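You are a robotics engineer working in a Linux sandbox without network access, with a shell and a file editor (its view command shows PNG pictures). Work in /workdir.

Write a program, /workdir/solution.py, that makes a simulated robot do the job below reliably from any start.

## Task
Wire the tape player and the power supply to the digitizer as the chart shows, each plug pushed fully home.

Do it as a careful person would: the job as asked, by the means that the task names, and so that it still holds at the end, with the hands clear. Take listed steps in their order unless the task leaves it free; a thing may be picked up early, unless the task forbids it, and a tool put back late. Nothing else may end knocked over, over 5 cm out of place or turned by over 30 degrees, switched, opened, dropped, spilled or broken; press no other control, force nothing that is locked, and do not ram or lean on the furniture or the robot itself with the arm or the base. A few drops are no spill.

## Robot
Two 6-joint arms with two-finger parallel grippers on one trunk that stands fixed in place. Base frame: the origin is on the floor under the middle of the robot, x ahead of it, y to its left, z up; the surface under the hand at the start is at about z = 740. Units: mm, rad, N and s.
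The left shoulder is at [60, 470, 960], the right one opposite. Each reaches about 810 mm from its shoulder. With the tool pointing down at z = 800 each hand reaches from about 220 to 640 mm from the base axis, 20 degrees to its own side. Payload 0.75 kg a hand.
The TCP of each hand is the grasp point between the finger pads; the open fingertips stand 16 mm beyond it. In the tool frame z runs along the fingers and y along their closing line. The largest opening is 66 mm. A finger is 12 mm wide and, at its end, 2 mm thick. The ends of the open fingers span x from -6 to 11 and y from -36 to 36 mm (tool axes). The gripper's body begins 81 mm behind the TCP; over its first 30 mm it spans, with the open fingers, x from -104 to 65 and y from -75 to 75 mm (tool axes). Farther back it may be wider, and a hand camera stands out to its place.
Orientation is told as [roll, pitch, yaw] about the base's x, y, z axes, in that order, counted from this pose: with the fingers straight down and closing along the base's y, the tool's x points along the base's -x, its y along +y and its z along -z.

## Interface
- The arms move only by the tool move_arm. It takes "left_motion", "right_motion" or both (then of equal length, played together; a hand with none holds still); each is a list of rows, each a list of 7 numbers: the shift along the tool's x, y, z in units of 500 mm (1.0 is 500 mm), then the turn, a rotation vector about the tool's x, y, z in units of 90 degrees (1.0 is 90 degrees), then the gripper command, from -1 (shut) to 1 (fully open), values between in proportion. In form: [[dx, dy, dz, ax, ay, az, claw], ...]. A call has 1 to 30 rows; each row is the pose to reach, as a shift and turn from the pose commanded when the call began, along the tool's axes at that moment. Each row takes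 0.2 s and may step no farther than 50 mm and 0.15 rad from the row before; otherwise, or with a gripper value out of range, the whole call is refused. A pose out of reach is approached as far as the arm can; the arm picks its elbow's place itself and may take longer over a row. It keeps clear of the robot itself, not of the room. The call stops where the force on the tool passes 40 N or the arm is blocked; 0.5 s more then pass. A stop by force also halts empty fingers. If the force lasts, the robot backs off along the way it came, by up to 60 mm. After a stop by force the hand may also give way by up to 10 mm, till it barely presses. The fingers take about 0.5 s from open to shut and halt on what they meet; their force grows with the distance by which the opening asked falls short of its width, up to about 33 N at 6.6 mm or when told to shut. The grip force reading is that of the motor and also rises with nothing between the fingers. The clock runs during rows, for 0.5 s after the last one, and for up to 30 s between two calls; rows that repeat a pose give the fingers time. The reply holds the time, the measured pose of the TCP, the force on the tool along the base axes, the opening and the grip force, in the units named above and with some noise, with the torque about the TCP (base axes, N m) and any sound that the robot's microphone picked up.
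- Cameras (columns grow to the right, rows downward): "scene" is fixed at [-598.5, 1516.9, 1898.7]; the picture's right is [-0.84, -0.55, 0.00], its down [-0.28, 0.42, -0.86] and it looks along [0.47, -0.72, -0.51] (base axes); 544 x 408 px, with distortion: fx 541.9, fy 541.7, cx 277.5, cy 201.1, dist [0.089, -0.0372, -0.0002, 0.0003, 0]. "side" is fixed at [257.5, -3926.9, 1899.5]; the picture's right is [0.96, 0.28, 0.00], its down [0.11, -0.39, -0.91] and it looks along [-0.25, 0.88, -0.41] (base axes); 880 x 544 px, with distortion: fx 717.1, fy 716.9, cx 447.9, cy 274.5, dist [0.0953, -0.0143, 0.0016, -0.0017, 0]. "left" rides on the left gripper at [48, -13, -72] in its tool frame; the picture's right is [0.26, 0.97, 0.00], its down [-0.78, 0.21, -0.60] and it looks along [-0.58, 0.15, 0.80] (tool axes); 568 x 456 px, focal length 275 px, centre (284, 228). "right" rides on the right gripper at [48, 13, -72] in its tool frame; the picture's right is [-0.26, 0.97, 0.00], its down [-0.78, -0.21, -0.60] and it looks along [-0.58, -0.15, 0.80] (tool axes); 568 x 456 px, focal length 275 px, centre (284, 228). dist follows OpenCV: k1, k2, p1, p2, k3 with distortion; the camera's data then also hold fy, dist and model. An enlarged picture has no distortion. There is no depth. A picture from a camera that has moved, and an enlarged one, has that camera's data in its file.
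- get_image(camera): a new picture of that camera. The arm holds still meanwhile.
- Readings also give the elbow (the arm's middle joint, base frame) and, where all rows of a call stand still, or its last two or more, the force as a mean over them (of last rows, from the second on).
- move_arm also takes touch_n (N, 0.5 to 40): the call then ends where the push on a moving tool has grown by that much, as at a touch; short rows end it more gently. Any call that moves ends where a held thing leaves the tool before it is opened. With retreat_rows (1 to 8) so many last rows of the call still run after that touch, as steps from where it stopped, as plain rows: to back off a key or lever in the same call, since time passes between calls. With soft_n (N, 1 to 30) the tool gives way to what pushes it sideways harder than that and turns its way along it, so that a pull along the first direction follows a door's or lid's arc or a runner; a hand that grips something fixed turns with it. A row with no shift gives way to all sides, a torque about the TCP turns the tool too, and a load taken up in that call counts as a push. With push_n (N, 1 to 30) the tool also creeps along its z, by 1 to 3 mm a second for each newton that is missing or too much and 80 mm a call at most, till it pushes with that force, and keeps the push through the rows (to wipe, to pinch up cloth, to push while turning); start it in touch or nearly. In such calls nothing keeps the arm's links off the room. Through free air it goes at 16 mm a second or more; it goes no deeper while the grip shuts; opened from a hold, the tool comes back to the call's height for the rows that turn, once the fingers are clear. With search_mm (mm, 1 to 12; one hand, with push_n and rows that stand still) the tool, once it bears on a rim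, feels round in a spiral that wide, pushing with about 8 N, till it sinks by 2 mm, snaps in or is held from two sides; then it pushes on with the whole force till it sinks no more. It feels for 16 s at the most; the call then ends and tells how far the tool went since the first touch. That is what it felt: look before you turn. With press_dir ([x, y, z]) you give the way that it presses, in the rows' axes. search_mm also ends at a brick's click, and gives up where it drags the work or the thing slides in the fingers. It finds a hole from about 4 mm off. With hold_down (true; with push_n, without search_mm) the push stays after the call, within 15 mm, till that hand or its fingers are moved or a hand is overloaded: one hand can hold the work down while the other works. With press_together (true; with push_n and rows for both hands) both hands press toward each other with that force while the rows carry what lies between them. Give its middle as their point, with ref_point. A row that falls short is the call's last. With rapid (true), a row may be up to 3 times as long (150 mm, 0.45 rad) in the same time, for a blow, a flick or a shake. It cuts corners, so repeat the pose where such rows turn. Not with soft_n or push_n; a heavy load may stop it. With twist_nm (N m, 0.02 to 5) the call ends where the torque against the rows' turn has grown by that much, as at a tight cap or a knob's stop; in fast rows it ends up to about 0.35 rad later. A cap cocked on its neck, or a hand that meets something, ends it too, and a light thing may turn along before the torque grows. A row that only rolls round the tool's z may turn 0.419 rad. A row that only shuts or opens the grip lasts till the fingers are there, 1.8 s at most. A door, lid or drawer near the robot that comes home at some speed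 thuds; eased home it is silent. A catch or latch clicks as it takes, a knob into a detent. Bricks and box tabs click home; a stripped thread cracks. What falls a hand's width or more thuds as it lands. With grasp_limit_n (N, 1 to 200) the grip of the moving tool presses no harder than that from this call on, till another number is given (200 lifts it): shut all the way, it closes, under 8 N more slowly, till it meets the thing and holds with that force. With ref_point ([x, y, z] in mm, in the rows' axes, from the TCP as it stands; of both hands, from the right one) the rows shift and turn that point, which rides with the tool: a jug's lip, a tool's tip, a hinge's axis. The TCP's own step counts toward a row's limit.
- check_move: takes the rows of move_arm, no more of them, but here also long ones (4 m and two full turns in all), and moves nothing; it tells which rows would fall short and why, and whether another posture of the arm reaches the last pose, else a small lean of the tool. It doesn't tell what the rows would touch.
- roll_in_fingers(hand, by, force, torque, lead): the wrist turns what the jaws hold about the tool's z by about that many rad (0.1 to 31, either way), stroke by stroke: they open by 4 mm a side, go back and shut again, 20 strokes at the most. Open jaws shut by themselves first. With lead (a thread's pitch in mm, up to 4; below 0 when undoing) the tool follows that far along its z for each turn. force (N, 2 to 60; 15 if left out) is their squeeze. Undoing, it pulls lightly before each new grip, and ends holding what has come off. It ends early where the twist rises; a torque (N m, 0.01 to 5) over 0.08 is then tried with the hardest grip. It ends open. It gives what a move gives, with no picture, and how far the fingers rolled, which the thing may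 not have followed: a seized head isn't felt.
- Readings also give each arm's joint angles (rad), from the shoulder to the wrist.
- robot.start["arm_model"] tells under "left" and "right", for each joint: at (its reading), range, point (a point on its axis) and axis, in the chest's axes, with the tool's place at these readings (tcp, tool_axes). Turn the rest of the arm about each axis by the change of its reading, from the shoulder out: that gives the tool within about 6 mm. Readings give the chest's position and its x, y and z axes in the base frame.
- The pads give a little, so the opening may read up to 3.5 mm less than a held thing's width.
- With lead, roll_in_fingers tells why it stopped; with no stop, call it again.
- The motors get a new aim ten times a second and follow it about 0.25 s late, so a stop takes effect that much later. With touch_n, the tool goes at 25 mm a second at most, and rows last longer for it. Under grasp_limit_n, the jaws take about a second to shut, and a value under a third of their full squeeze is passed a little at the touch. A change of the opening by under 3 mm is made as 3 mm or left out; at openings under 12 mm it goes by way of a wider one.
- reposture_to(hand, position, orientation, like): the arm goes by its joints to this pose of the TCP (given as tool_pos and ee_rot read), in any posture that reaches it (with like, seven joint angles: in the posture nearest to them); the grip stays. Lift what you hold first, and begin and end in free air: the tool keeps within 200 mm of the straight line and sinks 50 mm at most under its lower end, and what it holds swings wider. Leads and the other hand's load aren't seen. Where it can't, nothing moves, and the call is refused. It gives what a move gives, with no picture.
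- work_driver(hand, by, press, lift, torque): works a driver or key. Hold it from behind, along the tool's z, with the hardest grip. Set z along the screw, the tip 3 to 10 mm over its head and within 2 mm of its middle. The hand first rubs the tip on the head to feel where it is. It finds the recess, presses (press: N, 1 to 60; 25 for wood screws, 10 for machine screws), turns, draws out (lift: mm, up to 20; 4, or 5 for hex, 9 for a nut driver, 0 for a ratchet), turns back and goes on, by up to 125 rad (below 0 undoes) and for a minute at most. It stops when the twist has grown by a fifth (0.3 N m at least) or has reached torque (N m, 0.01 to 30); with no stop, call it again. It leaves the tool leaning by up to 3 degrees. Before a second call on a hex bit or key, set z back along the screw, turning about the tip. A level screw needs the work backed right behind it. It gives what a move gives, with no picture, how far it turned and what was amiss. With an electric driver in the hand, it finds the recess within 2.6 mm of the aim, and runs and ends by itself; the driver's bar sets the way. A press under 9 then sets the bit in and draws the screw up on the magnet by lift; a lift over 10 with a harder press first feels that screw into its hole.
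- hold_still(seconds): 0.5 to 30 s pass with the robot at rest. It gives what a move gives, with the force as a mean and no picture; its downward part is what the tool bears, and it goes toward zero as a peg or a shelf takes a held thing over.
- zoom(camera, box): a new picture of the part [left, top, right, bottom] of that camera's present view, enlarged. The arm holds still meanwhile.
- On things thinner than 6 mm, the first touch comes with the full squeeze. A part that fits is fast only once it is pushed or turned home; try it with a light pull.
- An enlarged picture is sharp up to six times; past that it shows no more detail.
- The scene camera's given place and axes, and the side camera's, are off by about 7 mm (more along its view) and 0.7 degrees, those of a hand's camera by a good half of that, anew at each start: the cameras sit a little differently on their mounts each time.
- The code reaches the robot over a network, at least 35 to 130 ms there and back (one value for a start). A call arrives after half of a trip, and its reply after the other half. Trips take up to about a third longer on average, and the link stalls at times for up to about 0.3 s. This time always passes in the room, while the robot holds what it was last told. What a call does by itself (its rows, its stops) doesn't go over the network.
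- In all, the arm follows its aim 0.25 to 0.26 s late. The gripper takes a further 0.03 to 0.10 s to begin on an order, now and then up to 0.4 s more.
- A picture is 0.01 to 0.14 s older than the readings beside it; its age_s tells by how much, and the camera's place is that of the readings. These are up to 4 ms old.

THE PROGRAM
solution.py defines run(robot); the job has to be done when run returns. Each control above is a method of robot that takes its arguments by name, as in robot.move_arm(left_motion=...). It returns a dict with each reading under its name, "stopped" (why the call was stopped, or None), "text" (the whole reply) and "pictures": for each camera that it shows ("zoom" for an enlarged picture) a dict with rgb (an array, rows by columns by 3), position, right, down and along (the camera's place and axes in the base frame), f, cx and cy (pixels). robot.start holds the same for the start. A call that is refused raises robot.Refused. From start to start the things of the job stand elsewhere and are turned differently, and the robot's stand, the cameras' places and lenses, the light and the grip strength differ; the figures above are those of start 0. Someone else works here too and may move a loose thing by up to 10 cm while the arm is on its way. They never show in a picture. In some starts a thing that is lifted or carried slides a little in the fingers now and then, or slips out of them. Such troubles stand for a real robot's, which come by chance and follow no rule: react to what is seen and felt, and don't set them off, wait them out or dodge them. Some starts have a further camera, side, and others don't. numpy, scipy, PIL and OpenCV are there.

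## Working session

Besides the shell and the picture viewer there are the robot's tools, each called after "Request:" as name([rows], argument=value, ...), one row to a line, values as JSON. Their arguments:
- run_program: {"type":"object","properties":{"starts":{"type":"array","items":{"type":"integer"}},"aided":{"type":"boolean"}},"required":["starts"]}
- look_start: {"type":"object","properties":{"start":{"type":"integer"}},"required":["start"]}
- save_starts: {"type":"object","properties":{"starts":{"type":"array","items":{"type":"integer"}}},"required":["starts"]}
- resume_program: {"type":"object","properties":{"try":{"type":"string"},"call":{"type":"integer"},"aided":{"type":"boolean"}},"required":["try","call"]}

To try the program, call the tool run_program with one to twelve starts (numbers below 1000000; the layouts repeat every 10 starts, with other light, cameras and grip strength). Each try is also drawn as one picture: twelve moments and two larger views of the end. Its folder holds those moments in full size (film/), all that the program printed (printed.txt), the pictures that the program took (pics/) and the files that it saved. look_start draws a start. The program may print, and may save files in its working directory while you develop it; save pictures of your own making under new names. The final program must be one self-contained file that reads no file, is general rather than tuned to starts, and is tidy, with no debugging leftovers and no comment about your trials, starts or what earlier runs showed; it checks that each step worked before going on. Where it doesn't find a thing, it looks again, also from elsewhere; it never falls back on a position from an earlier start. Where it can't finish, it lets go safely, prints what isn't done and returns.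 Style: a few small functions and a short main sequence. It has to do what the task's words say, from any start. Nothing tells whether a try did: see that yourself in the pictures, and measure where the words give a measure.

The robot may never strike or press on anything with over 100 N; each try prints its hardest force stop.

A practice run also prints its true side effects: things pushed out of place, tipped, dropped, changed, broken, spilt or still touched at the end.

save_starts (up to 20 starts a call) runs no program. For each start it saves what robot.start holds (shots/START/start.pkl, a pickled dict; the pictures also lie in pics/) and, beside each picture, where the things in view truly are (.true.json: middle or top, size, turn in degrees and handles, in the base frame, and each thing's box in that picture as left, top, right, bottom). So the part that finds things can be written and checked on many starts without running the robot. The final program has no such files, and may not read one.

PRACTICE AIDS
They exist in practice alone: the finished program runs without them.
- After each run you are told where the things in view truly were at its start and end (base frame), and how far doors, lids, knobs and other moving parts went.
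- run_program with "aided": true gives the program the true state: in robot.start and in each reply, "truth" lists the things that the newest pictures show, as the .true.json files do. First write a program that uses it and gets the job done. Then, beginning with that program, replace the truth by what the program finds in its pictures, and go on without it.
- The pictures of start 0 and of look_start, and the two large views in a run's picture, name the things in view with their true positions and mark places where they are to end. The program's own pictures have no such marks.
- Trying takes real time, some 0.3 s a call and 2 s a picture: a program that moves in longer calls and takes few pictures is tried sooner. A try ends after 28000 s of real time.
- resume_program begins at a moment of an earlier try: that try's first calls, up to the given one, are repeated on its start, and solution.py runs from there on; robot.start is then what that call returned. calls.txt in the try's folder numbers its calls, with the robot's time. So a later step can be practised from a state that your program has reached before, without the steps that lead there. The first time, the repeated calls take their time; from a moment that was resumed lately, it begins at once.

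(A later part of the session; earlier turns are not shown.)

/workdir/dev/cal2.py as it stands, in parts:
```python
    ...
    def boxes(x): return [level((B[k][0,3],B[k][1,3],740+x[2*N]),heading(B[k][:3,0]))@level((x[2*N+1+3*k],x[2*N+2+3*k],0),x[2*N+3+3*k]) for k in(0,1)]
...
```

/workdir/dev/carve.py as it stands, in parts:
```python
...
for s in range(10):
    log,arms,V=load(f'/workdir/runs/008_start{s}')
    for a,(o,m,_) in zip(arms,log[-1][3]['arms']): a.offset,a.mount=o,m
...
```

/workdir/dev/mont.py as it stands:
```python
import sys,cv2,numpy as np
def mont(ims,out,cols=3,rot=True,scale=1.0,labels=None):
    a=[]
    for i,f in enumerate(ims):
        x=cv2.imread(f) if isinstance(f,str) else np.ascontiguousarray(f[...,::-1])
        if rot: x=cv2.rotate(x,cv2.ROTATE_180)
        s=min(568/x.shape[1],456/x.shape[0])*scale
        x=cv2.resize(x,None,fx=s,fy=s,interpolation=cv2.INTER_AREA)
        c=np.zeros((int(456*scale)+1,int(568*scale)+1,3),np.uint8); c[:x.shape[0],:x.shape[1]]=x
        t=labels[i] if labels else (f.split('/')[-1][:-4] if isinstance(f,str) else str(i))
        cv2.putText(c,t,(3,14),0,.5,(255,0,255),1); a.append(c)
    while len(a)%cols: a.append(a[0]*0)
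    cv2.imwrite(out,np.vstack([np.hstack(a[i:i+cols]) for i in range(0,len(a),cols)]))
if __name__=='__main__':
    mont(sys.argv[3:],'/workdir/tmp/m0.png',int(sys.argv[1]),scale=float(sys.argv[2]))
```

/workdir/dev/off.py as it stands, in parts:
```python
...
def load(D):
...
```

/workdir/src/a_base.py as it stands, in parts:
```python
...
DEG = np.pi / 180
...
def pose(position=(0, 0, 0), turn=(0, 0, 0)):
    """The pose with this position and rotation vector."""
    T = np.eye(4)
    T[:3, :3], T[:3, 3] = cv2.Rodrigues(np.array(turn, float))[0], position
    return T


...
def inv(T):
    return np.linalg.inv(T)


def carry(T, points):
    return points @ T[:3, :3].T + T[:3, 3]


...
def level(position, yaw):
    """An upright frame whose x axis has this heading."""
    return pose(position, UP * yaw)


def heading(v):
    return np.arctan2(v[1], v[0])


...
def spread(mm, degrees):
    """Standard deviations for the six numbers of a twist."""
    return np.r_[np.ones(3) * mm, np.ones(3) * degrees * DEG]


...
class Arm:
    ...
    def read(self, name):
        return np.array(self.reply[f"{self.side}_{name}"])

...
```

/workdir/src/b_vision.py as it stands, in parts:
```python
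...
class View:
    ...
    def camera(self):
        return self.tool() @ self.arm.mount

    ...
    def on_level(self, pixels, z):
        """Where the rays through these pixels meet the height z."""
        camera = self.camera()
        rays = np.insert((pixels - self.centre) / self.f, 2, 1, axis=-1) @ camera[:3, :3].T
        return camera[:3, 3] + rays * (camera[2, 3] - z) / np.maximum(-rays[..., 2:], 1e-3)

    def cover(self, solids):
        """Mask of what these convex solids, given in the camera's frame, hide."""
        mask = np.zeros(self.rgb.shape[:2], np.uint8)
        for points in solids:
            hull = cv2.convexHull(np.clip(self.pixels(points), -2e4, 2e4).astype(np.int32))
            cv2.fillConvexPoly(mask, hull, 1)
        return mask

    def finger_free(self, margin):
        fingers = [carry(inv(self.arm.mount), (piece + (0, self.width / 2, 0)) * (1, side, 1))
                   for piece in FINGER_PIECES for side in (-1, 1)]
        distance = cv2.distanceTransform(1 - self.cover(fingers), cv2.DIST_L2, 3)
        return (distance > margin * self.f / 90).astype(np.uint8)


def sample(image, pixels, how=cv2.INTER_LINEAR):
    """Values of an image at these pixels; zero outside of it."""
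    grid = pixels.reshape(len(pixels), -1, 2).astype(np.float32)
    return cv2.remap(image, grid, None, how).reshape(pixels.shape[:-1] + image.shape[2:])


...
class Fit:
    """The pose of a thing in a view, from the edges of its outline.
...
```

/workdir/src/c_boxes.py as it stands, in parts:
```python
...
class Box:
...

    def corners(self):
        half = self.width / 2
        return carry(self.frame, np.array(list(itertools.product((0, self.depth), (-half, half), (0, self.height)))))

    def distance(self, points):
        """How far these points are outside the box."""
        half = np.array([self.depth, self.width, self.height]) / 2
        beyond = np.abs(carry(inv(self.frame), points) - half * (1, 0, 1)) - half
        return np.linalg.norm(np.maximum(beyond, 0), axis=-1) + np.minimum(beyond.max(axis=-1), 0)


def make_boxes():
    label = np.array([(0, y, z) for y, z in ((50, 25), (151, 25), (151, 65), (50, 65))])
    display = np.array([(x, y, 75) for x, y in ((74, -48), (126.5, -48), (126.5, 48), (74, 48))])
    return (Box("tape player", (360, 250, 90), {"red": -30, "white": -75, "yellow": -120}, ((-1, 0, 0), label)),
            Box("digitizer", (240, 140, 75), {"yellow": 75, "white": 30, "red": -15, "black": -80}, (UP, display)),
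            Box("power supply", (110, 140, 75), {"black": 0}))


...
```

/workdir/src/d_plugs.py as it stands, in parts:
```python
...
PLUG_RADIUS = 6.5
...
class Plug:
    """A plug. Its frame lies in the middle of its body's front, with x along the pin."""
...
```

Request:
run_program(starts=[0], aided=true)

```text
start 0: the program ran to its end; ended at 185 s after 126 calls; force stops 0; side effects: none; picture: runs/011_start0/film.png
truly, at the start (base frame, mm): yellow lead middle [413.0, 141.0, 743.0]; yellow plug middle [440.0, 354.0, 746.0], turned -7.0 degrees; yellow plug middle [384.0, -71.0, 746.0], turned 172.0 degrees; white lead middle [366.0, 146.0, 743.0]; white plug middle [393.0, 388.0, 746.0], turned -7.0 degrees; white plug middle [328.0, -94.0, 747.0], turned 173.0 degrees; red lead middle [339.0, 120.0, 743.0]; red plug middle [309.0, 402.0, 746.0], turned 11.0 degrees; red plug middle [369.0, -163.0, 746.0], turned 12.0 degrees; black lead middle [435.0, -137.0, 743.0]; black plug middle [423.0, 55.0, 746.0], turned -179.0 degrees; black plug middle [447.0, -328.0, 746.0], turned 174.0 degrees; digitizer middle [559.0, -66.0, 777.0], turned -88.0 degrees; power supply middle [576.0, -305.0, 777.0], turned -106.0 degrees
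truly, at the end (base frame, mm): yellow lead middle [412.0, 138.0, 753.0]; yellow plug middle [438.0, 343.0, 747.0], turned -19.0 degrees; yellow plug middle [497.0, -8.0, 785.0], turned -89.0 degrees; white lead middle [366.0, 146.0, 743.0]; white plug middle [394.0, 388.0, 747.0], turned -6.0 degrees; red lead middle [339.0, 120.0, 743.0]; red plug middle [309.0, 402.0, 746.0], turned 11.0 degrees; black lead middle [435.0, -137.0, 743.0]; black plug middle [423.0, 55.0, 746.0], turned -179.0 degrees; digitizer middle [580.0, -83.0, 777.0], turned -90.0 degrees; power supply middle [576.0, -305.0, 777.0], turned -106.0 degrees; wiring chart middle [776.0, -153.0, 882.0], turned -89.0 degrees; tape player middle [619.0, 282.0, 785.0], turned -83.0 degrees
]
[62] hover 94 0.90 [1.26, 0.29, -0.08, -0.0, 1.45, 0.5]
[65] at grip [0.82, 0.05, -0.1, -0.15, 0.26, -0.13]
[66] down 90 0.88 [-0.73, 0.09, 0.77, -0.0, -0.58, 0.35]
[68] held 11.5 [-0.67, 0.7, 0.21, 0.0, -1.08, 0.31]
[70] held 11.5 [-0.49, 0.7, 0.06, -0.0, -1.05, 0.42]
[72] jack 36 [1.21, -1.86, 0.16, 0.4, -0.13, 0.24]
[75] near tip [-11.1  -2.1  -0.2] ang [ 0.2 -0.3] dh [-0.2 -0.1  0.1  0.1 -0.4] dj [-0.5  2.2 -0.1 -0.2] F [6.4 8.2 0. ] 
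[83] set 2.5 0 True tip [-1.   3.1  0.4] ang [-0.2  0.1] dh [-0.   0.1  0.  -0.1  0.2] dj [-0.4 -0.3 -0.   0. ] F [ 6.7  9.3 -3.9] 
[86] poke 0 tip [-1.   3.6 -2.5] ang [0.4 0.2] dh [ 0.   0.  -0.  -0.1  0.1] dj [0.7 0.2 0.1 0.1] F [-13.5 -13.7   2.9] 
[89] poke 4 tip [-0.3  5.6 -2.5] ang [0.4 0. ] dh [ 0.  0. -0. -0.  0.] dj [-0.2 -0.1 -0.1  0.1] F [-0.8  9.7 -0.1] 
[93] set 0 2 True tip [-1.2 -0.2  2.3] ang [0.1 0.3] dh [-0.1  0.   0.1  0.1  0. ] dj [-0.7  0.3 -0.1 -0.3] F [10.1 13.9 -4.1] 
[96] poke 0 tip [2.2 0.  0.8] ang [-1.1  0.6] dh [ 0.5 -0.1 -0.2 -1.3  0.3] dj [ 0.3 -0.1  0.  -0. ] F [ -8.6 -10.4   1.8] 
[99] poke 4 tip [2.5 0.1 0.8] ang [ 1.6 -0.1] dh [-0.8  0.2  0.4  1.7 -0.3] dj [0.1 0.  0.  0. ] F [-13.1 -10.7   0.6] 
[102] push 0 tip [8.  0.1 0.5] ang [-0.8 -0.4] dh [ 0.1 -0.3  0.3 -1.7 -0.5] dj [ 0.1  0.2  0.2 -0.5] F [-19.9 -19.8   7.5] 
[105] push 4 tip [ 8.7 -0.   0.2] ang [-0.2 -0.3] dh [ 0.1 -0.   0.1 -0.7  0.1] dj [ 0.1 -0.   0.1 -0. ] F [-23.9 -19.7   5.2] 
[108] push 8 tip [9.1 0.1 0.4] ang [0.3 0.1] dh [-0.1  0.1  0.1 -0.1  0.1] dj [ 0.3  0.2  0.  -0.1] F [-24.5 -15.1   3.4] 
[111] push 12 tip [14.3  0.4  0.4] ang [-2.1  0.8] dh [-0.1  0.2  0.6 -1.9  0.4] dj [ 1.   0.4  0.1 -0.1] F [-13.6  -0.8   1.6] 
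[114] push 16 tip [14.3  0.6  0.2] ang [-0.7  0.7] dh [-0.   0.  -0.   0.   0.1] dj [0.9 0.3 0.1 0. ] F [-15.6   2.7   2.4] 
[118] push 20 tip [ 34.8 -15.9   0.2] ang [-0.1 -0.6] dh [-0.1  0.1 -0.5  1.4  0.4] dj [-0.7  0.  -0.  -0. ] F [ 1.7 13.5 -4.6] 
_finger_force: 33.4
right_joint angles: [0.89, 1.127, 0.0, 0.599, -0.25, 1.234, 1.011]
right_elbow: [247.1, -239.9, 1035.1]
right joints allow a turn about the tool's z of: [1.92, -4.014]
chest position: [-0.2, 0.0, 959.9]
chest axes: [[1.0, 0.0, 0.0001], [0.0, 1.0, -0.0001], [-0.0001, 0.0001, 1.0]]
[121] relax tip [ 34.4 -16.4   0.5] ang [ 0.2 -0.4] dh [ 0.1 -0.  -0.1 -0.1  0. ] dj [-0.5  0.  -0.  -0. ] F [ -9.8 -11.5  -3.4] 
[124] open tip [ 36.7 -16.3   0.6] ang [-1.1 -0.6] dh [-0.8 -0.6 -0.4 -1.1 -0.3] dj [-2.3 -0.  -0.1 -0. ] F [5.  6.4 0.1]
```

```bash
cd /workdir && cat > dev/fits.py <<'E'
# fits.py run_dir first last [cols scale] : pictures of the log with the logged fits drawn
exec(open('/workdir/dev/off.py').read())
D=sys.argv[1]; log=pickle.load(open(D+'/log.pkl','rb')); F=pickle.load(open(D+'/fits.pkl','rb'))
want=eval('['+sys.argv[2]+']'); want=[j for w in want for j in (w if isinstance(w,range) else [w])]
ims=[];lab=[]
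for i in want:
    if i>=len(log) or log[i][0] not in('zoom','get_image'): continue
    p=list(log[i][2]['pictures'].values())[0]; im=cv2.resize((255*(p['rgb']/255.)**.75).astype(np.uint8),None,fx=2,fy=2)
    for j,rel,pts,good in F:
        if j!=i: continue
        c=carry(rel,pts); px=np.array([p['cx'],p['cy']])+p['f']*c[:,:2]/c[:,2:]
        for u,g in zip(px,good): cv2.circle(im,tuple(np.round(u*8-2).astype(int)),10,(0,255,0) if g else (255,0,255),-1,cv2.LINE_AA,2)
    ims.append(im); lab.append(str(i))
mont(ims,'/workdir/tmp/m0.png',int(sys.argv[3]) if len(sys.argv)>3 else 4,scale=float(sys.argv[4]) if len(sys.argv)>4 else .8,labels=lab)
E
python3 dev/fits.py runs/011_start0 68,72,74,75,82,83,95,96,110,111,118,126 4 0.85
```

```text
(no output)
```

View /workdir/tmp/m0.png

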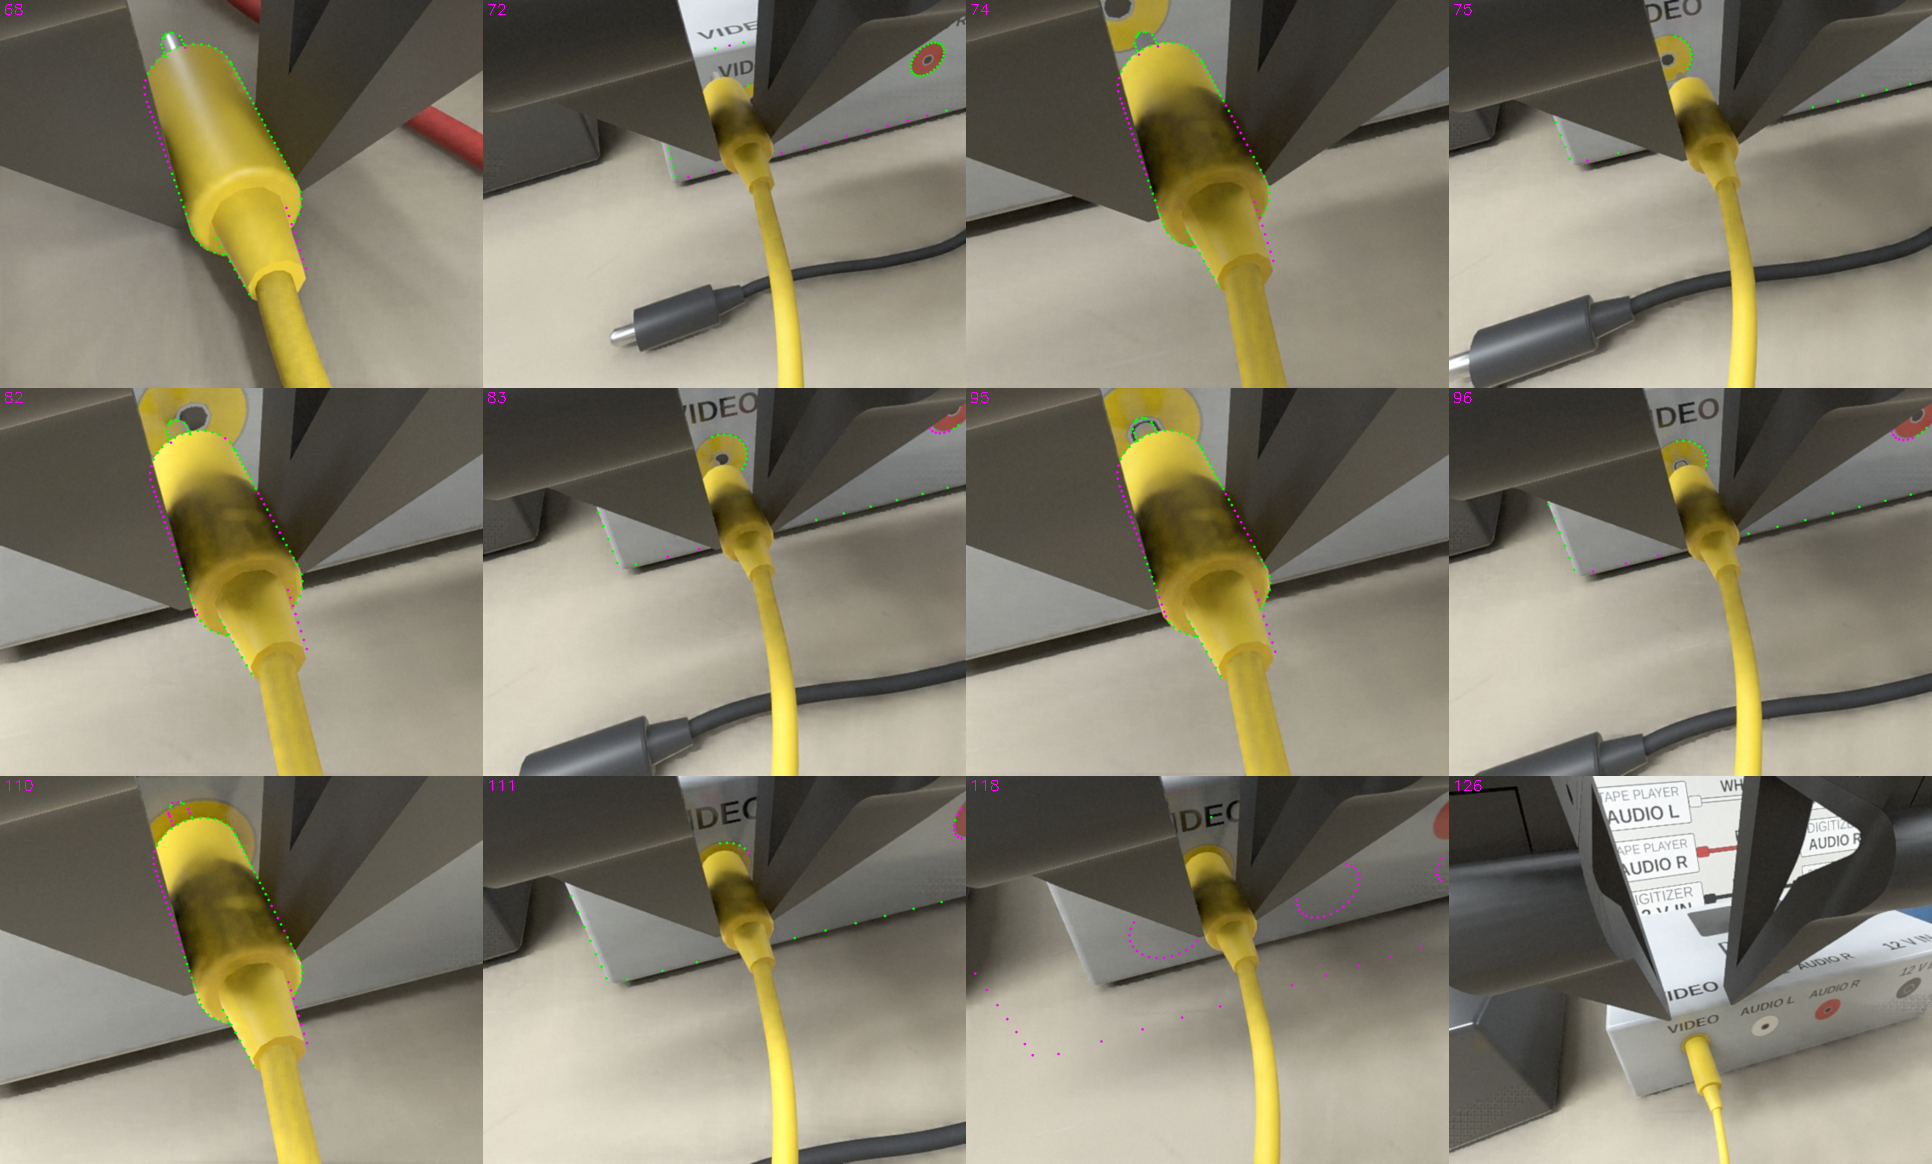

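```bash
cd /workdir && cat >> src/d_plugs.py <<'E'


class Plan:
    """A view redrawn as seen from above, one pixel a mm, with masks for the leads' colours."""

    def __init__(self, view, table, boxes):
        self.view, self.height = view, table + PLUG_RADIUS
        eye = view.camera()[:3, 3]
        corners = view.on_level(view.size * np.array([(0, 0), (0, 1), (1, 0), (1, 1)]), self.height)[:, :2]
        low, high = np.clip([corners.min(axis=0), corners.max(axis=0)], eye[:2] - 400, eye[:2] + 400)
        self.origin = np.floor(low)
        x, y = np.meshgrid(np.arange(self.origin[0], high[0] + 8), np.arange(self.origin[1], high[1] + 8))
        self.points = np.dstack([x, y, 0 * x + self.height])
        seen = carry(inv(view.camera()), self.points)
        pixels = np.clip(view.pixels(seen), -9, 9999)
        hidden = view.cover([carry(inv(view.camera()), box.corners(3)) for box in boxes if box.frame is not None])
        self.valid = sample(view.clear * (1 - hidden), pixels, cv2.INTER_NEAREST) > 0
        self.valid &= (np.linalg.norm(seen, axis=2) < 1.9 * (eye[2] - table)) & (x > TABLE_EDGE) & (seen[..., 2] > 30)
        rgb = sample(cv2.GaussianBlur(view.rgb, (0, 0), .3 + view.f / (eye[2] - table) / 3), pixels)
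        self.masks = {colour: mask & self.valid for colour, mask in colour_masks(rgb, self.valid).items()}
        self.rgb = rgb

    def share(self, mask, points):
        """Which part of these points lies on a mask."""
        return sample(mask.astype(np.float32), points[None, ..., :2].reshape(1, -1, 2) - self.origin).mean()

    def blobs(self, colour):
        """Middle and direction of the patches that are as thick as a plug."""
        mask = cv2.morphologyEx(self.masks[colour].astype(np.uint8), cv2.MORPH_CLOSE, np.ones((3, 3)))
        depth = cv2.distanceTransform(mask, cv2.DIST_L2, 5)
        count, labels = cv2.connectedComponents((depth > 4.3).astype(np.uint8))
        for i in range(1, count):
            points = self.points[labels == i]
            if 15 < len(points) < 700:
                middle = points.mean(axis=0)
                yield middle, heading(np.linalg.svd(points - middle, full_matrices=False)[2][0])

    def plugs(self):
        found = []
        for colour in self.masks:
            for middle, yaw in self.blobs(colour):
                guesses = [level(middle, yaw + turn) @ pose((x, 0, 0)) for turn in (0, np.pi) for x in (12, 15, 18)]
                scores = [self.share(self.masks[colour], carry(T, PLUG_INSIDE))
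                          - .5 * self.share(self.masks[colour], carry(T, PLUG_AROUND)) for T in guesses]
                plug = Plug(colour, guesses[np.argmax(scores)])
                scale = self.view.f / np.linalg.norm(middle - self.view.camera()[:3, 3])
                fit = Fit(self.view, plug.outline, plug.frame, spread((4, 4, 2), (1, 4, 10)), 3 * scale)
                plug.frame, plug.fit = fit.pose(), fit
                plug.inside, plug.around = (self.share(self.masks[colour], carry(plug.frame, p)) for p in (PLUG_INSIDE, PLUG_AROUND))
                found.append(plug)
        return found


def patch(xs, ys):
    return np.array([(x, y, 0) for x in xs for y in ys], float)


PLUG_INSIDE = np.vstack([patch(range(-26, -1, 3), (-4, 0, 4)), patch(range(-48, -28, 2), (0,))])
PLUG_AROUND = np.vstack([patch(range(4, 15, 2), (-5, 5)), patch(range(16, 24, 2), (0,)), patch(range(-38, -30, 2), (-7, 7))])
TABLE_EDGE = 150.


def colour_masks(rgb, valid):
    """Where a picture of the table shows each lead's colour, judged against the table round about."""
    small = rgb[::4, ::4].copy()
    if valid[::4, ::4].any():
        small[~valid[::4, ::4]] = np.median(small[valid[::4, ::4]], axis=0)
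    table = cv2.resize(cv2.medianBlur(small, 15), rgb.shape[1::-1])
    r, g, b = np.moveaxis(np.log((rgb + 12.) / (table + 12.)), -1, 0)
    return {"black": np.maximum(r, b) < -.55,
            "yellow": (g - b > .4) & (r - g < .3),
            "white": (b - r > .05) & (b > .08),
            "red": r - g > .4}
E
python3 - <<'E'
s=open('/workdir/src/c_boxes.py').read()
a=s.index('    def corners(self):'); b=s.index('    def distance(self')
s=s[:a]+'''    def corners(self, margin=0.):
        half = self.width / 2 + margin
        spans = (-margin, self.depth + margin), (-half, half), (0, self.height + margin)
        return carry(self.frame, np.array(list(itertools.product(*spans))))

'''+s[b:]
open('/workdir/src/c_boxes.py','w').write(s)
E
cat >> dev/off.py <<'E'
import json,re
def restore(log,arms,i=-1):
    st=log[i][3]; boxes=make_boxes()
    for a,(o,m,_) in zip(arms,st['arms']): a.offset,a.mount,a.stand=o,m,st.get('stand',np.eye(4))
    for b,f in zip(boxes,st['boxes']): b.frame=f
    return st['table'],boxes
def all_truth(log):
    T=[]
    for e in log:
        for t in e[2].get('truth') or []:
            if not any(u['name']==t['name'] and np.linalg.norm(np.subtract(u['centre'],t['centre']))<3 for u in T): T.append(t)
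    return T
E
cat > dev/det1.py <<'E'
exec(open('/workdir/dev/off.py').read())
R=[];ims=[]
for s in range(10):
    log,arms,V=load(f'/workdir/runs/008_start{s}'); table,boxes=restore(log,arms); T=all_truth(log)
    ts=[t for t in T if t['name']=='power supply'][0]; boxes[2].frame=level((*ts['centre'][:2],table),(ts['yaw']+90)*DEG)@pose((-70,0,0))
    T=[t for t in T if t['name'].endswith('plug')]; hit=[0]*len(T); t0=time.time(); n=0
    for v in V:
        if v.i<55 or not v.zoom: continue
        v.clear=v.finger_free(1.5); P=Plan(v,table,boxes); F=P.plugs(); n+=1
        vis=[k for k,t in enumerate(T) if P.share(P.valid,np.array(t['centre'])+patch((-30,0,30),(-30,0,30)))>.99]
        for p in F:
            c=carry(p.frame,np.array([-12.,0,0])); d=[np.linalg.norm(c-t['centre'])+1e3*(t['name'].split()[0]!=p.colour) for t in T]; k=np.argmin(d)
            ok=d[k]<18; lead=[t for t in all_truth(log) if t['name']==p.colour+' lead'][0]
            dirok=(c-lead['centre'])@p.frame[:3,0]>0
            R.append((s,v.i,p.colour,ok,dirok,p.fit.count,p.fit.quality,p.inside,p.around,p.frame[2,3]-table))
            if ok and dirok and p.fit.quality>.55 and p.fit.count>35 and p.inside>.7:
                hit[k]+=1
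                if k in vis: vis.remove(k)
        if vis:
            print('missed',s,v.i,[T[k]['name'] for k in vis]); im=P.rgb.copy()
            for m,c in zip(P.masks.values(),[(0,0,255),(0,255,0),(0,255,255),(255,0,255)]): cv2.drawContours(im,cv2.findContours(m.astype(np.uint8),cv2.RETR_LIST,cv2.CHAIN_APPROX_NONE)[0],-1,c,1)
            for k in vis: ims.append(cv2.getRectSubPix(im,(140,112),tuple(np.array(T[k]['centre'][:2])-P.origin)))
    print(s,hit,'%.2f s/view'%((time.time()-t0)/n))
for ok in (True,False):
    A=np.array([r[5:] for r in R if (r[3] and r[4])==ok]); print(ok,len(A)); print(np.percentile(A,[0,2,10,50,90,98,100],axis=0))
print([r for r in R if not(r[3] and r[4]) and r[6]>.5 and r[5]>25 and r[7]>.6])
if ims: mont(ims[:24],'/workdir/tmp/m0.png',6,rot=False,scale=.5)
E
time python3 dev/det1.py
```

```text
missed 0 67 ['black plug']
0 [0, 3, 2, 2, 2, 3, 1, 1] 0.10 s/view
missed 1 63 ['black plug']
missed 1 70 ['black plug']
missed 1 75 ['black plug']
missed 1 78 ['black plug']
1 [4, 3, 0, 2, 3, 2, 0, 0] 0.08 s/view
missed 2 61 ['white plug']
missed 2 71 ['white plug']
2 [2, 2, 1, 1, 2, 5, 0, 2] 0.07 s/view
missed 3 58 ['black plug']
missed 3 66 ['black plug']
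missed 3 71 ['white plug']
3 [0, 1, 1, 1, 1, 2, 0, 0] 0.06 s/view
missed 4 59 ['black plug']
missed 4 63 ['white plug']
missed 4 70 ['black plug']
missed 4 75 ['white plug']
missed 4 78 ['white plug']
missed 4 81 ['white plug']
missed 4 84 ['white plug']
4 [0, 5, 0, 0, 1, 3, 0, 1] 0.09 s/view
missed 5 66 ['black plug']
5 [2, 2, 1, 3, 2, 2, 0, 1] 0.08 s/view
6 [3, 3, 1, 2, 2, 2, 1, 2] 0.08 s/view
missed 7 67 ['black plug']
missed 7 70 ['black plug']
missed 7 74 ['white plug']
7 [2, 3, 1, 2, 3, 2, 0, 2] 0.07 s/view
missed 8 63 ['red plug']
missed 8 75 ['white plug']
missed 8 78 ['white plug']
8 [5, 0, 1, 2, 3, 1, 0, 1] 0.06 s/view
missed 9 64 ['yellow plug']
missed 9 74 ['white plug']
9 [3, 2, 1, 3, 2, 1, 1, 2] 0.07 s/view
True 196
[[ 15.     0.16   0.45   0.     0.14]
 [ 23.     0.25   0.49   0.     1.1 ]
 [ 31.5    0.39   0.66   0.     1.88]
 [ 85.     0.84   0.88   0.02   4.88]
 [103.5    0.95   1.     0.17   7.3 ]
 [109.4    0.97   1.     0.17   8.18]
 [117.     1.     1.     0.25   8.74]]
False 267
[[ 0.    0.    0.2   0.    3.31]
 [ 0.    0.    0.39  0.    5.28]
 [ 0.    0.    0.47  0.    6.  ]
 [11.    0.12  0.74  0.05  6.5 ]
 [31.    0.37  1.    0.42  6.95]
 [46.04  0.57  1.    0.73  7.29]
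 [58.    0.88  1.    0.86  7.67]]
[(2, 73, 'yellow', np.True_, np.False_, 41, np.float64(0.5125), np.float32(0.8399229), np.float32(0.22953288), np.float64(6.457970716056593)), (3, 73, 'yellow', np.True_, np.False_, 53, np.float64(0.7794117647058824), np.float32(0.7100665), np.float32(0.0), np.float64(6.770442946827302)), (3, 76, 'white', np.True_, np.False_, 58, np.float64(0.8787878787878788), np.float32(0.7364865), np.float32(0.0), np.float64(3.938186382056074)), (8, 63, 'yellow', np.False_, np.False_, 48, np.float64(0.5783132530120482), np.float32(0.8606683), np.float32(0.23046875), np.float64(5.401937538069319))]
real	0m15.900s
user	0m16.070s
sys	0m0.783s
```

View /workdir/tmp/m0.png

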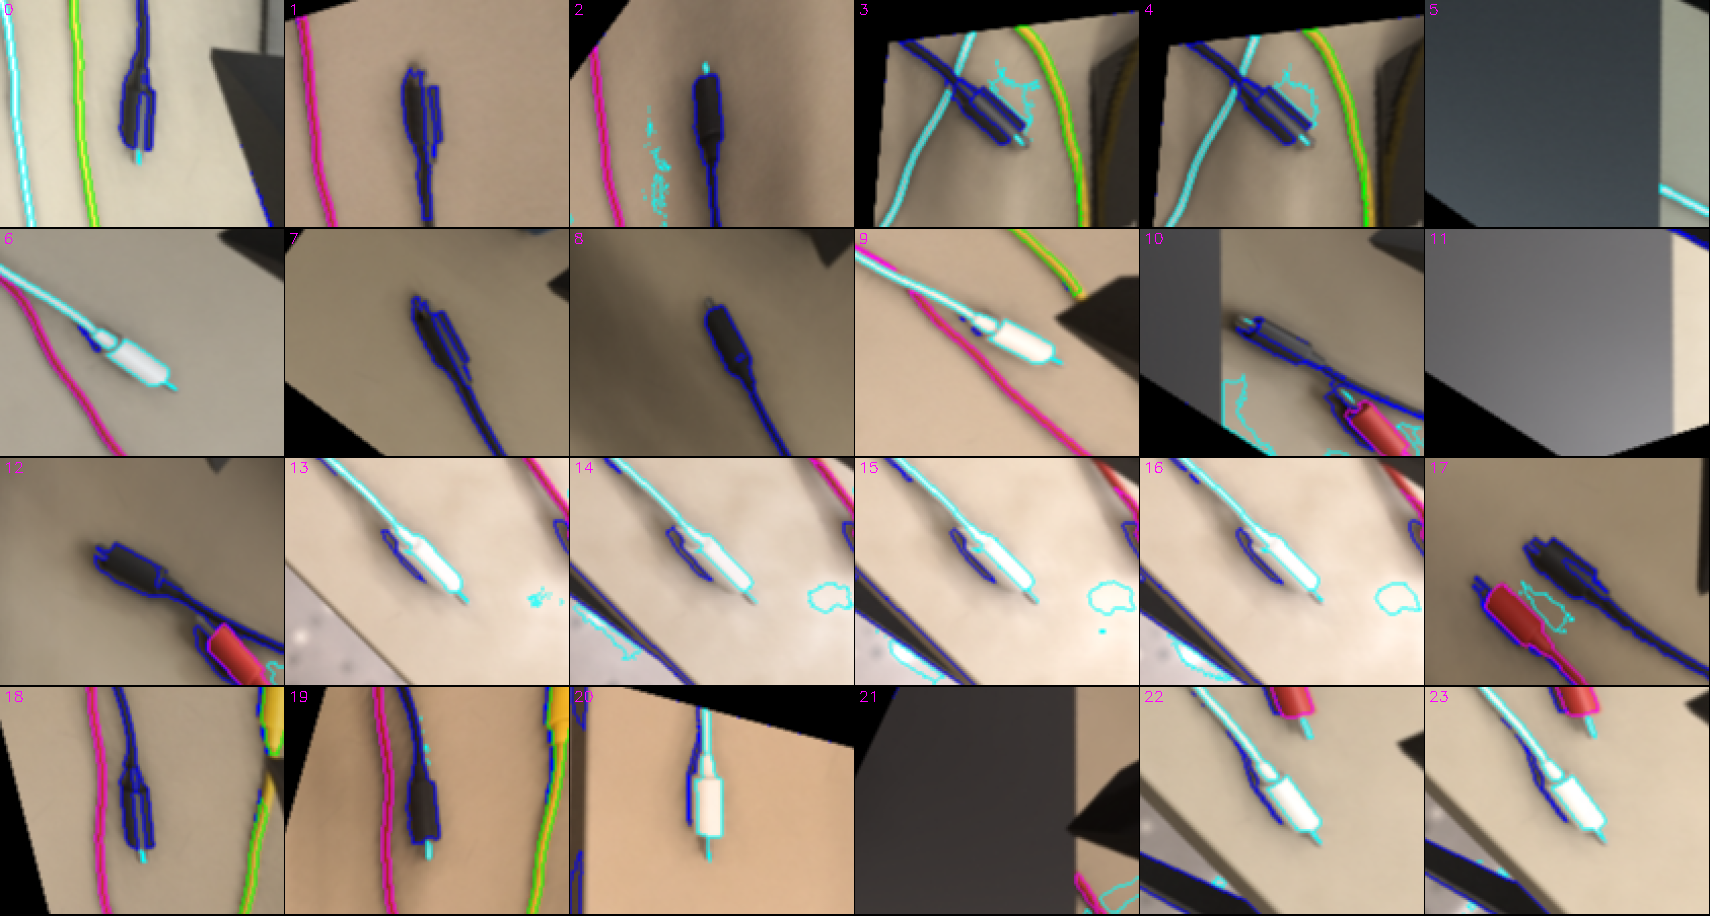

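```bash
cd /workdir && cat > tmp/a4.py <<'E'
exec(open('/workdir/dev/off.py').read())
X={c:[] for c in('black','white','yellow','red','table')}; E=[]
for s in range(10):
    log,arms,V=load(f'/workdir/runs/008_start{s}'); table,boxes=restore(log,arms); T=all_truth(log)
    T=[t for t in T if t['name'].endswith('plug')]
    for v in V:
        if v.i<55 or not v.zoom: continue
        v.clear=v.finger_free(1.5); P=Plan(v,table,boxes); rgb=P.rgb; valid=P.valid
        small=rgb[::4,::4].copy()
        if not valid[::4,::4].any(): continue
        small[~valid[::4,::4]]=np.median(small[valid[::4,::4]],axis=0)
        tb=cv2.resize(cv2.medianBlur(small,15),rgb.shape[1::-1]); f=np.log((rgb+4.)/(tb+4.)).astype(np.float32)
        for p in P.plugs():
            if p.fit.quality>.5 and p.fit.count>40:
                X[p.colour].append(sample(f,carry(p.frame,patch(range(-25,-2),range(-5,6)))[None,:,:2]-P.origin)[0])
                X['table'].append(sample(f,carry(p.frame,patch(range(-28,4),(-13,-11,-10,10,11,13)))[None,:,:2]-P.origin)[0])
                if p.colour=='white': E.append((s,v.i,np.median(X['white'][-1],0).round(2),sample(tb,p.frame[None,None,:2,3]-P.origin)[0,0]))
ims=[]
for c,x in X.items():
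    r,g,b=np.vstack(x).T
    print(c,len(x),'g',np.percentile(g,[1,10,50,90,99]),'b-r',np.percentile(b-r,[1,10,50,90,99]),'r-g',np.percentile(r-g,[1,10,50,90,99]))
    H=np.histogram2d(-(b-r),g,bins=(300,400),range=((-.6,.6),(-2.5,1.5)))[0]; H=cv2.GaussianBlur(H,(0,0),1); ims.append(np.log1p(H*3)/np.log1p(H.max()*3))
im=(np.dstack([ims[0],ims[1],ims[4]])*255).astype(np.uint8); im=cv2.resize(im,None,fx=3,fy=3)
for g in np.arange(-2,1.1,.5): x=int((g+2.5)*300); cv2.line(im,(x,0),(x,900),(90,90,90)); cv2.putText(im,str(g),(x,15),0,.5,(255,255,255))
for u in np.arange(-4,5)/10: y=int((.6-u)*750); cv2.line(im,(0,y),(1200,y),(90,90,90)); cv2.putText(im,str(u),(0,y),0,.5,(255,255,255))
cv2.imwrite('/workdir/tmp/m0.png',im)
print(sorted(E,key=lambda e:e[2][2])[:6])
E
python3 tmp/a4.py
```

```text
black 19 g [-1.49 -1.29 -1.03 -0.8  -0.28] b-r [-0.05  0.06  0.21  0.26  0.29] r-g [-0.12 -0.1  -0.07 -0.01  0.04]
white 32 g [-2.16  0.07  0.34  0.46  0.56] b-r [0.07 0.13 0.18 0.24 0.31] r-g [-0.14 -0.1  -0.07 -0.04 -0.  ]
yellow 53 g [-0.54 -0.05  0.19  0.32  0.49] b-r [-1.44 -1.33 -1.04 -0.54 -0.18] r-g [-0.09 -0.03  0.08  0.12  0.16]
red 52 g [-1.35 -1.11 -0.81 -0.43 -0.12] b-r [-1.13 -1.04 -0.85 -0.46 -0.12] r-g [0.16 0.54 0.9  1.05 1.12]
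table 156 g [-3.69 -0.92 -0.11  0.03  0.19] b-r [-1.14 -0.24  0.01  0.08  0.31] r-g [-0.14 -0.03 -0.    0.08  0.78]
[(0, 71, array([0.01, 0.03, 0.14], dtype=float32), array([254, 250, 224], dtype=uint8)), (0, 79, array([0.02, 0.06, 0.2 ], dtype=float32), array([240, 231, 202], dtype=uint8)), (6, 71, array([0.18, 0.24, 0.34], dtype=float32), array([205, 193, 175], dtype=uint8)), (8, 81, array([0.19, 0.25, 0.35], dtype=float32), array([199, 182, 159], dtype=uint8)), (5, 81, array([0.22, 0.28, 0.36], dtype=float32), array([150, 140, 121], dtype=uint8)), (7, 74, array([0.15, 0.24, 0.36], dtype=float32), array([216, 177, 141], dtype=uint8))]
```

View /workdir/tmp/m0.png

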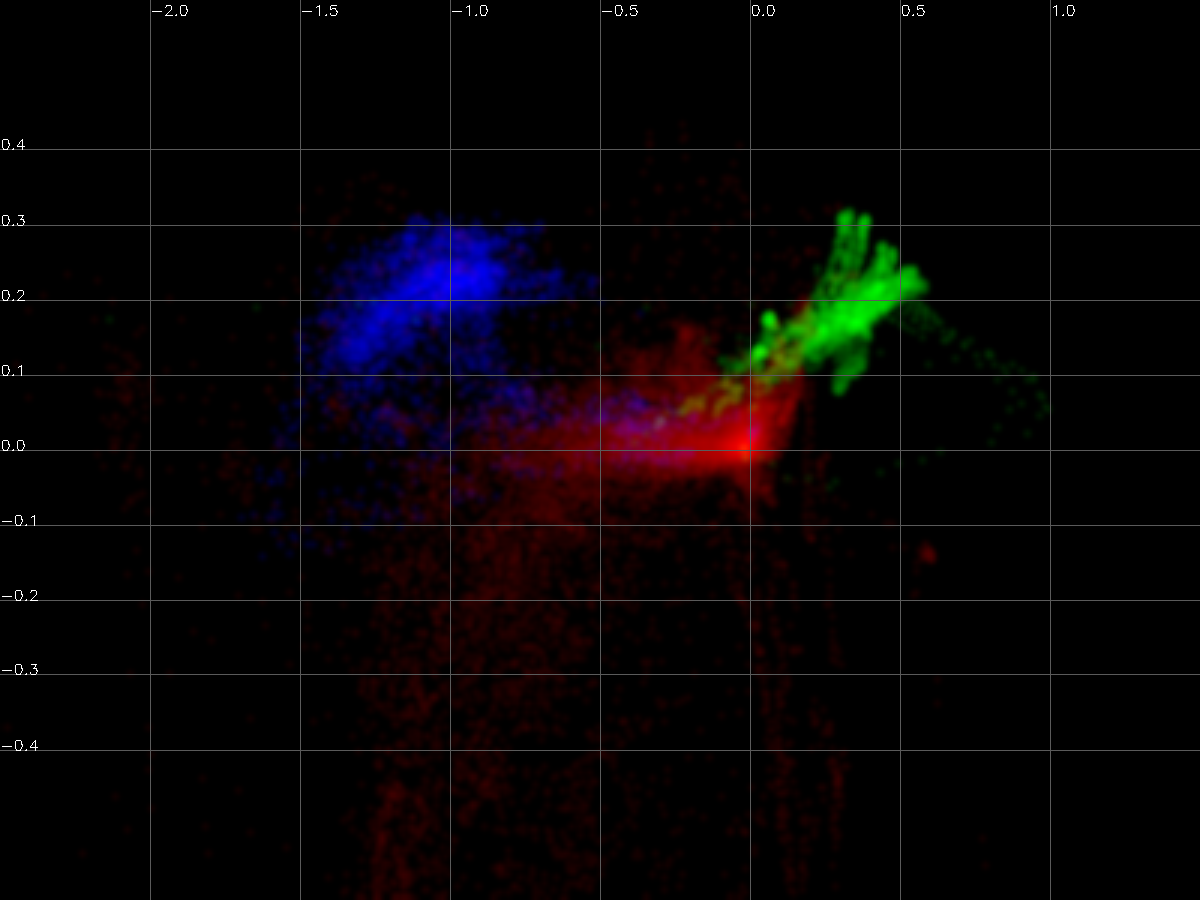

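```bash
cd /workdir && cat > tmp/a5.py <<'E'
exec(open('/workdir/dev/off.py').read())
xs,zs,ys=np.arange(120,215,1.),np.arange(730,870,1.),np.arange(-450,451,30.)
G=np.stack(np.meshgrid(zs,xs,ys,indexing='ij'),-1)[...,[1,2,0]].reshape(-1,len(ys),3); ims=[]
for s in (0,2,3,4,7,9):
    log,arms,V=load(f'/workdir/runs/008_start{s}'); table,boxes=restore(log,arms); acc=0;n=0
    for v in V:
        g=cv2.GaussianBlur(v.lab[...,0],(0,0),1); g=np.minimum(np.hypot(cv2.Sobel(g,-1,1,0),cv2.Sobel(g,-1,0,1)),30)
        cl=v.finger_free(3).astype(np.float32); c=carry(inv(v.camera()),G); p=np.clip(v.pixels(c),-9,9999); ok=sample(cl,p)*(c[...,2]>30)
        acc=acc+(sample(g,p)*ok).sum(1); n=n+ok.sum(1)
    m=(acc/(n+5)).reshape(len(zs),len(xs)); k=np.unravel_index(m.argmax(),m.shape); print(s,xs[k[1]],zs[k[0]],m.max())
    ims.append(cv2.resize((m[::-1]/m.max()*255).astype(np.uint8),None,fx=3,fy=3))
cv2.imwrite('/workdir/tmp/m0.png',np.hstack(ims))
E
python3 tmp/a5.py
```

```text
0 176.0 835.0 18.471771
2 183.0 776.0 13.804235
3 185.0 834.0 13.085043
4 176.0 773.0 15.543395
7 183.0 842.0 13.631498
9 155.0 805.0 16.11827
```

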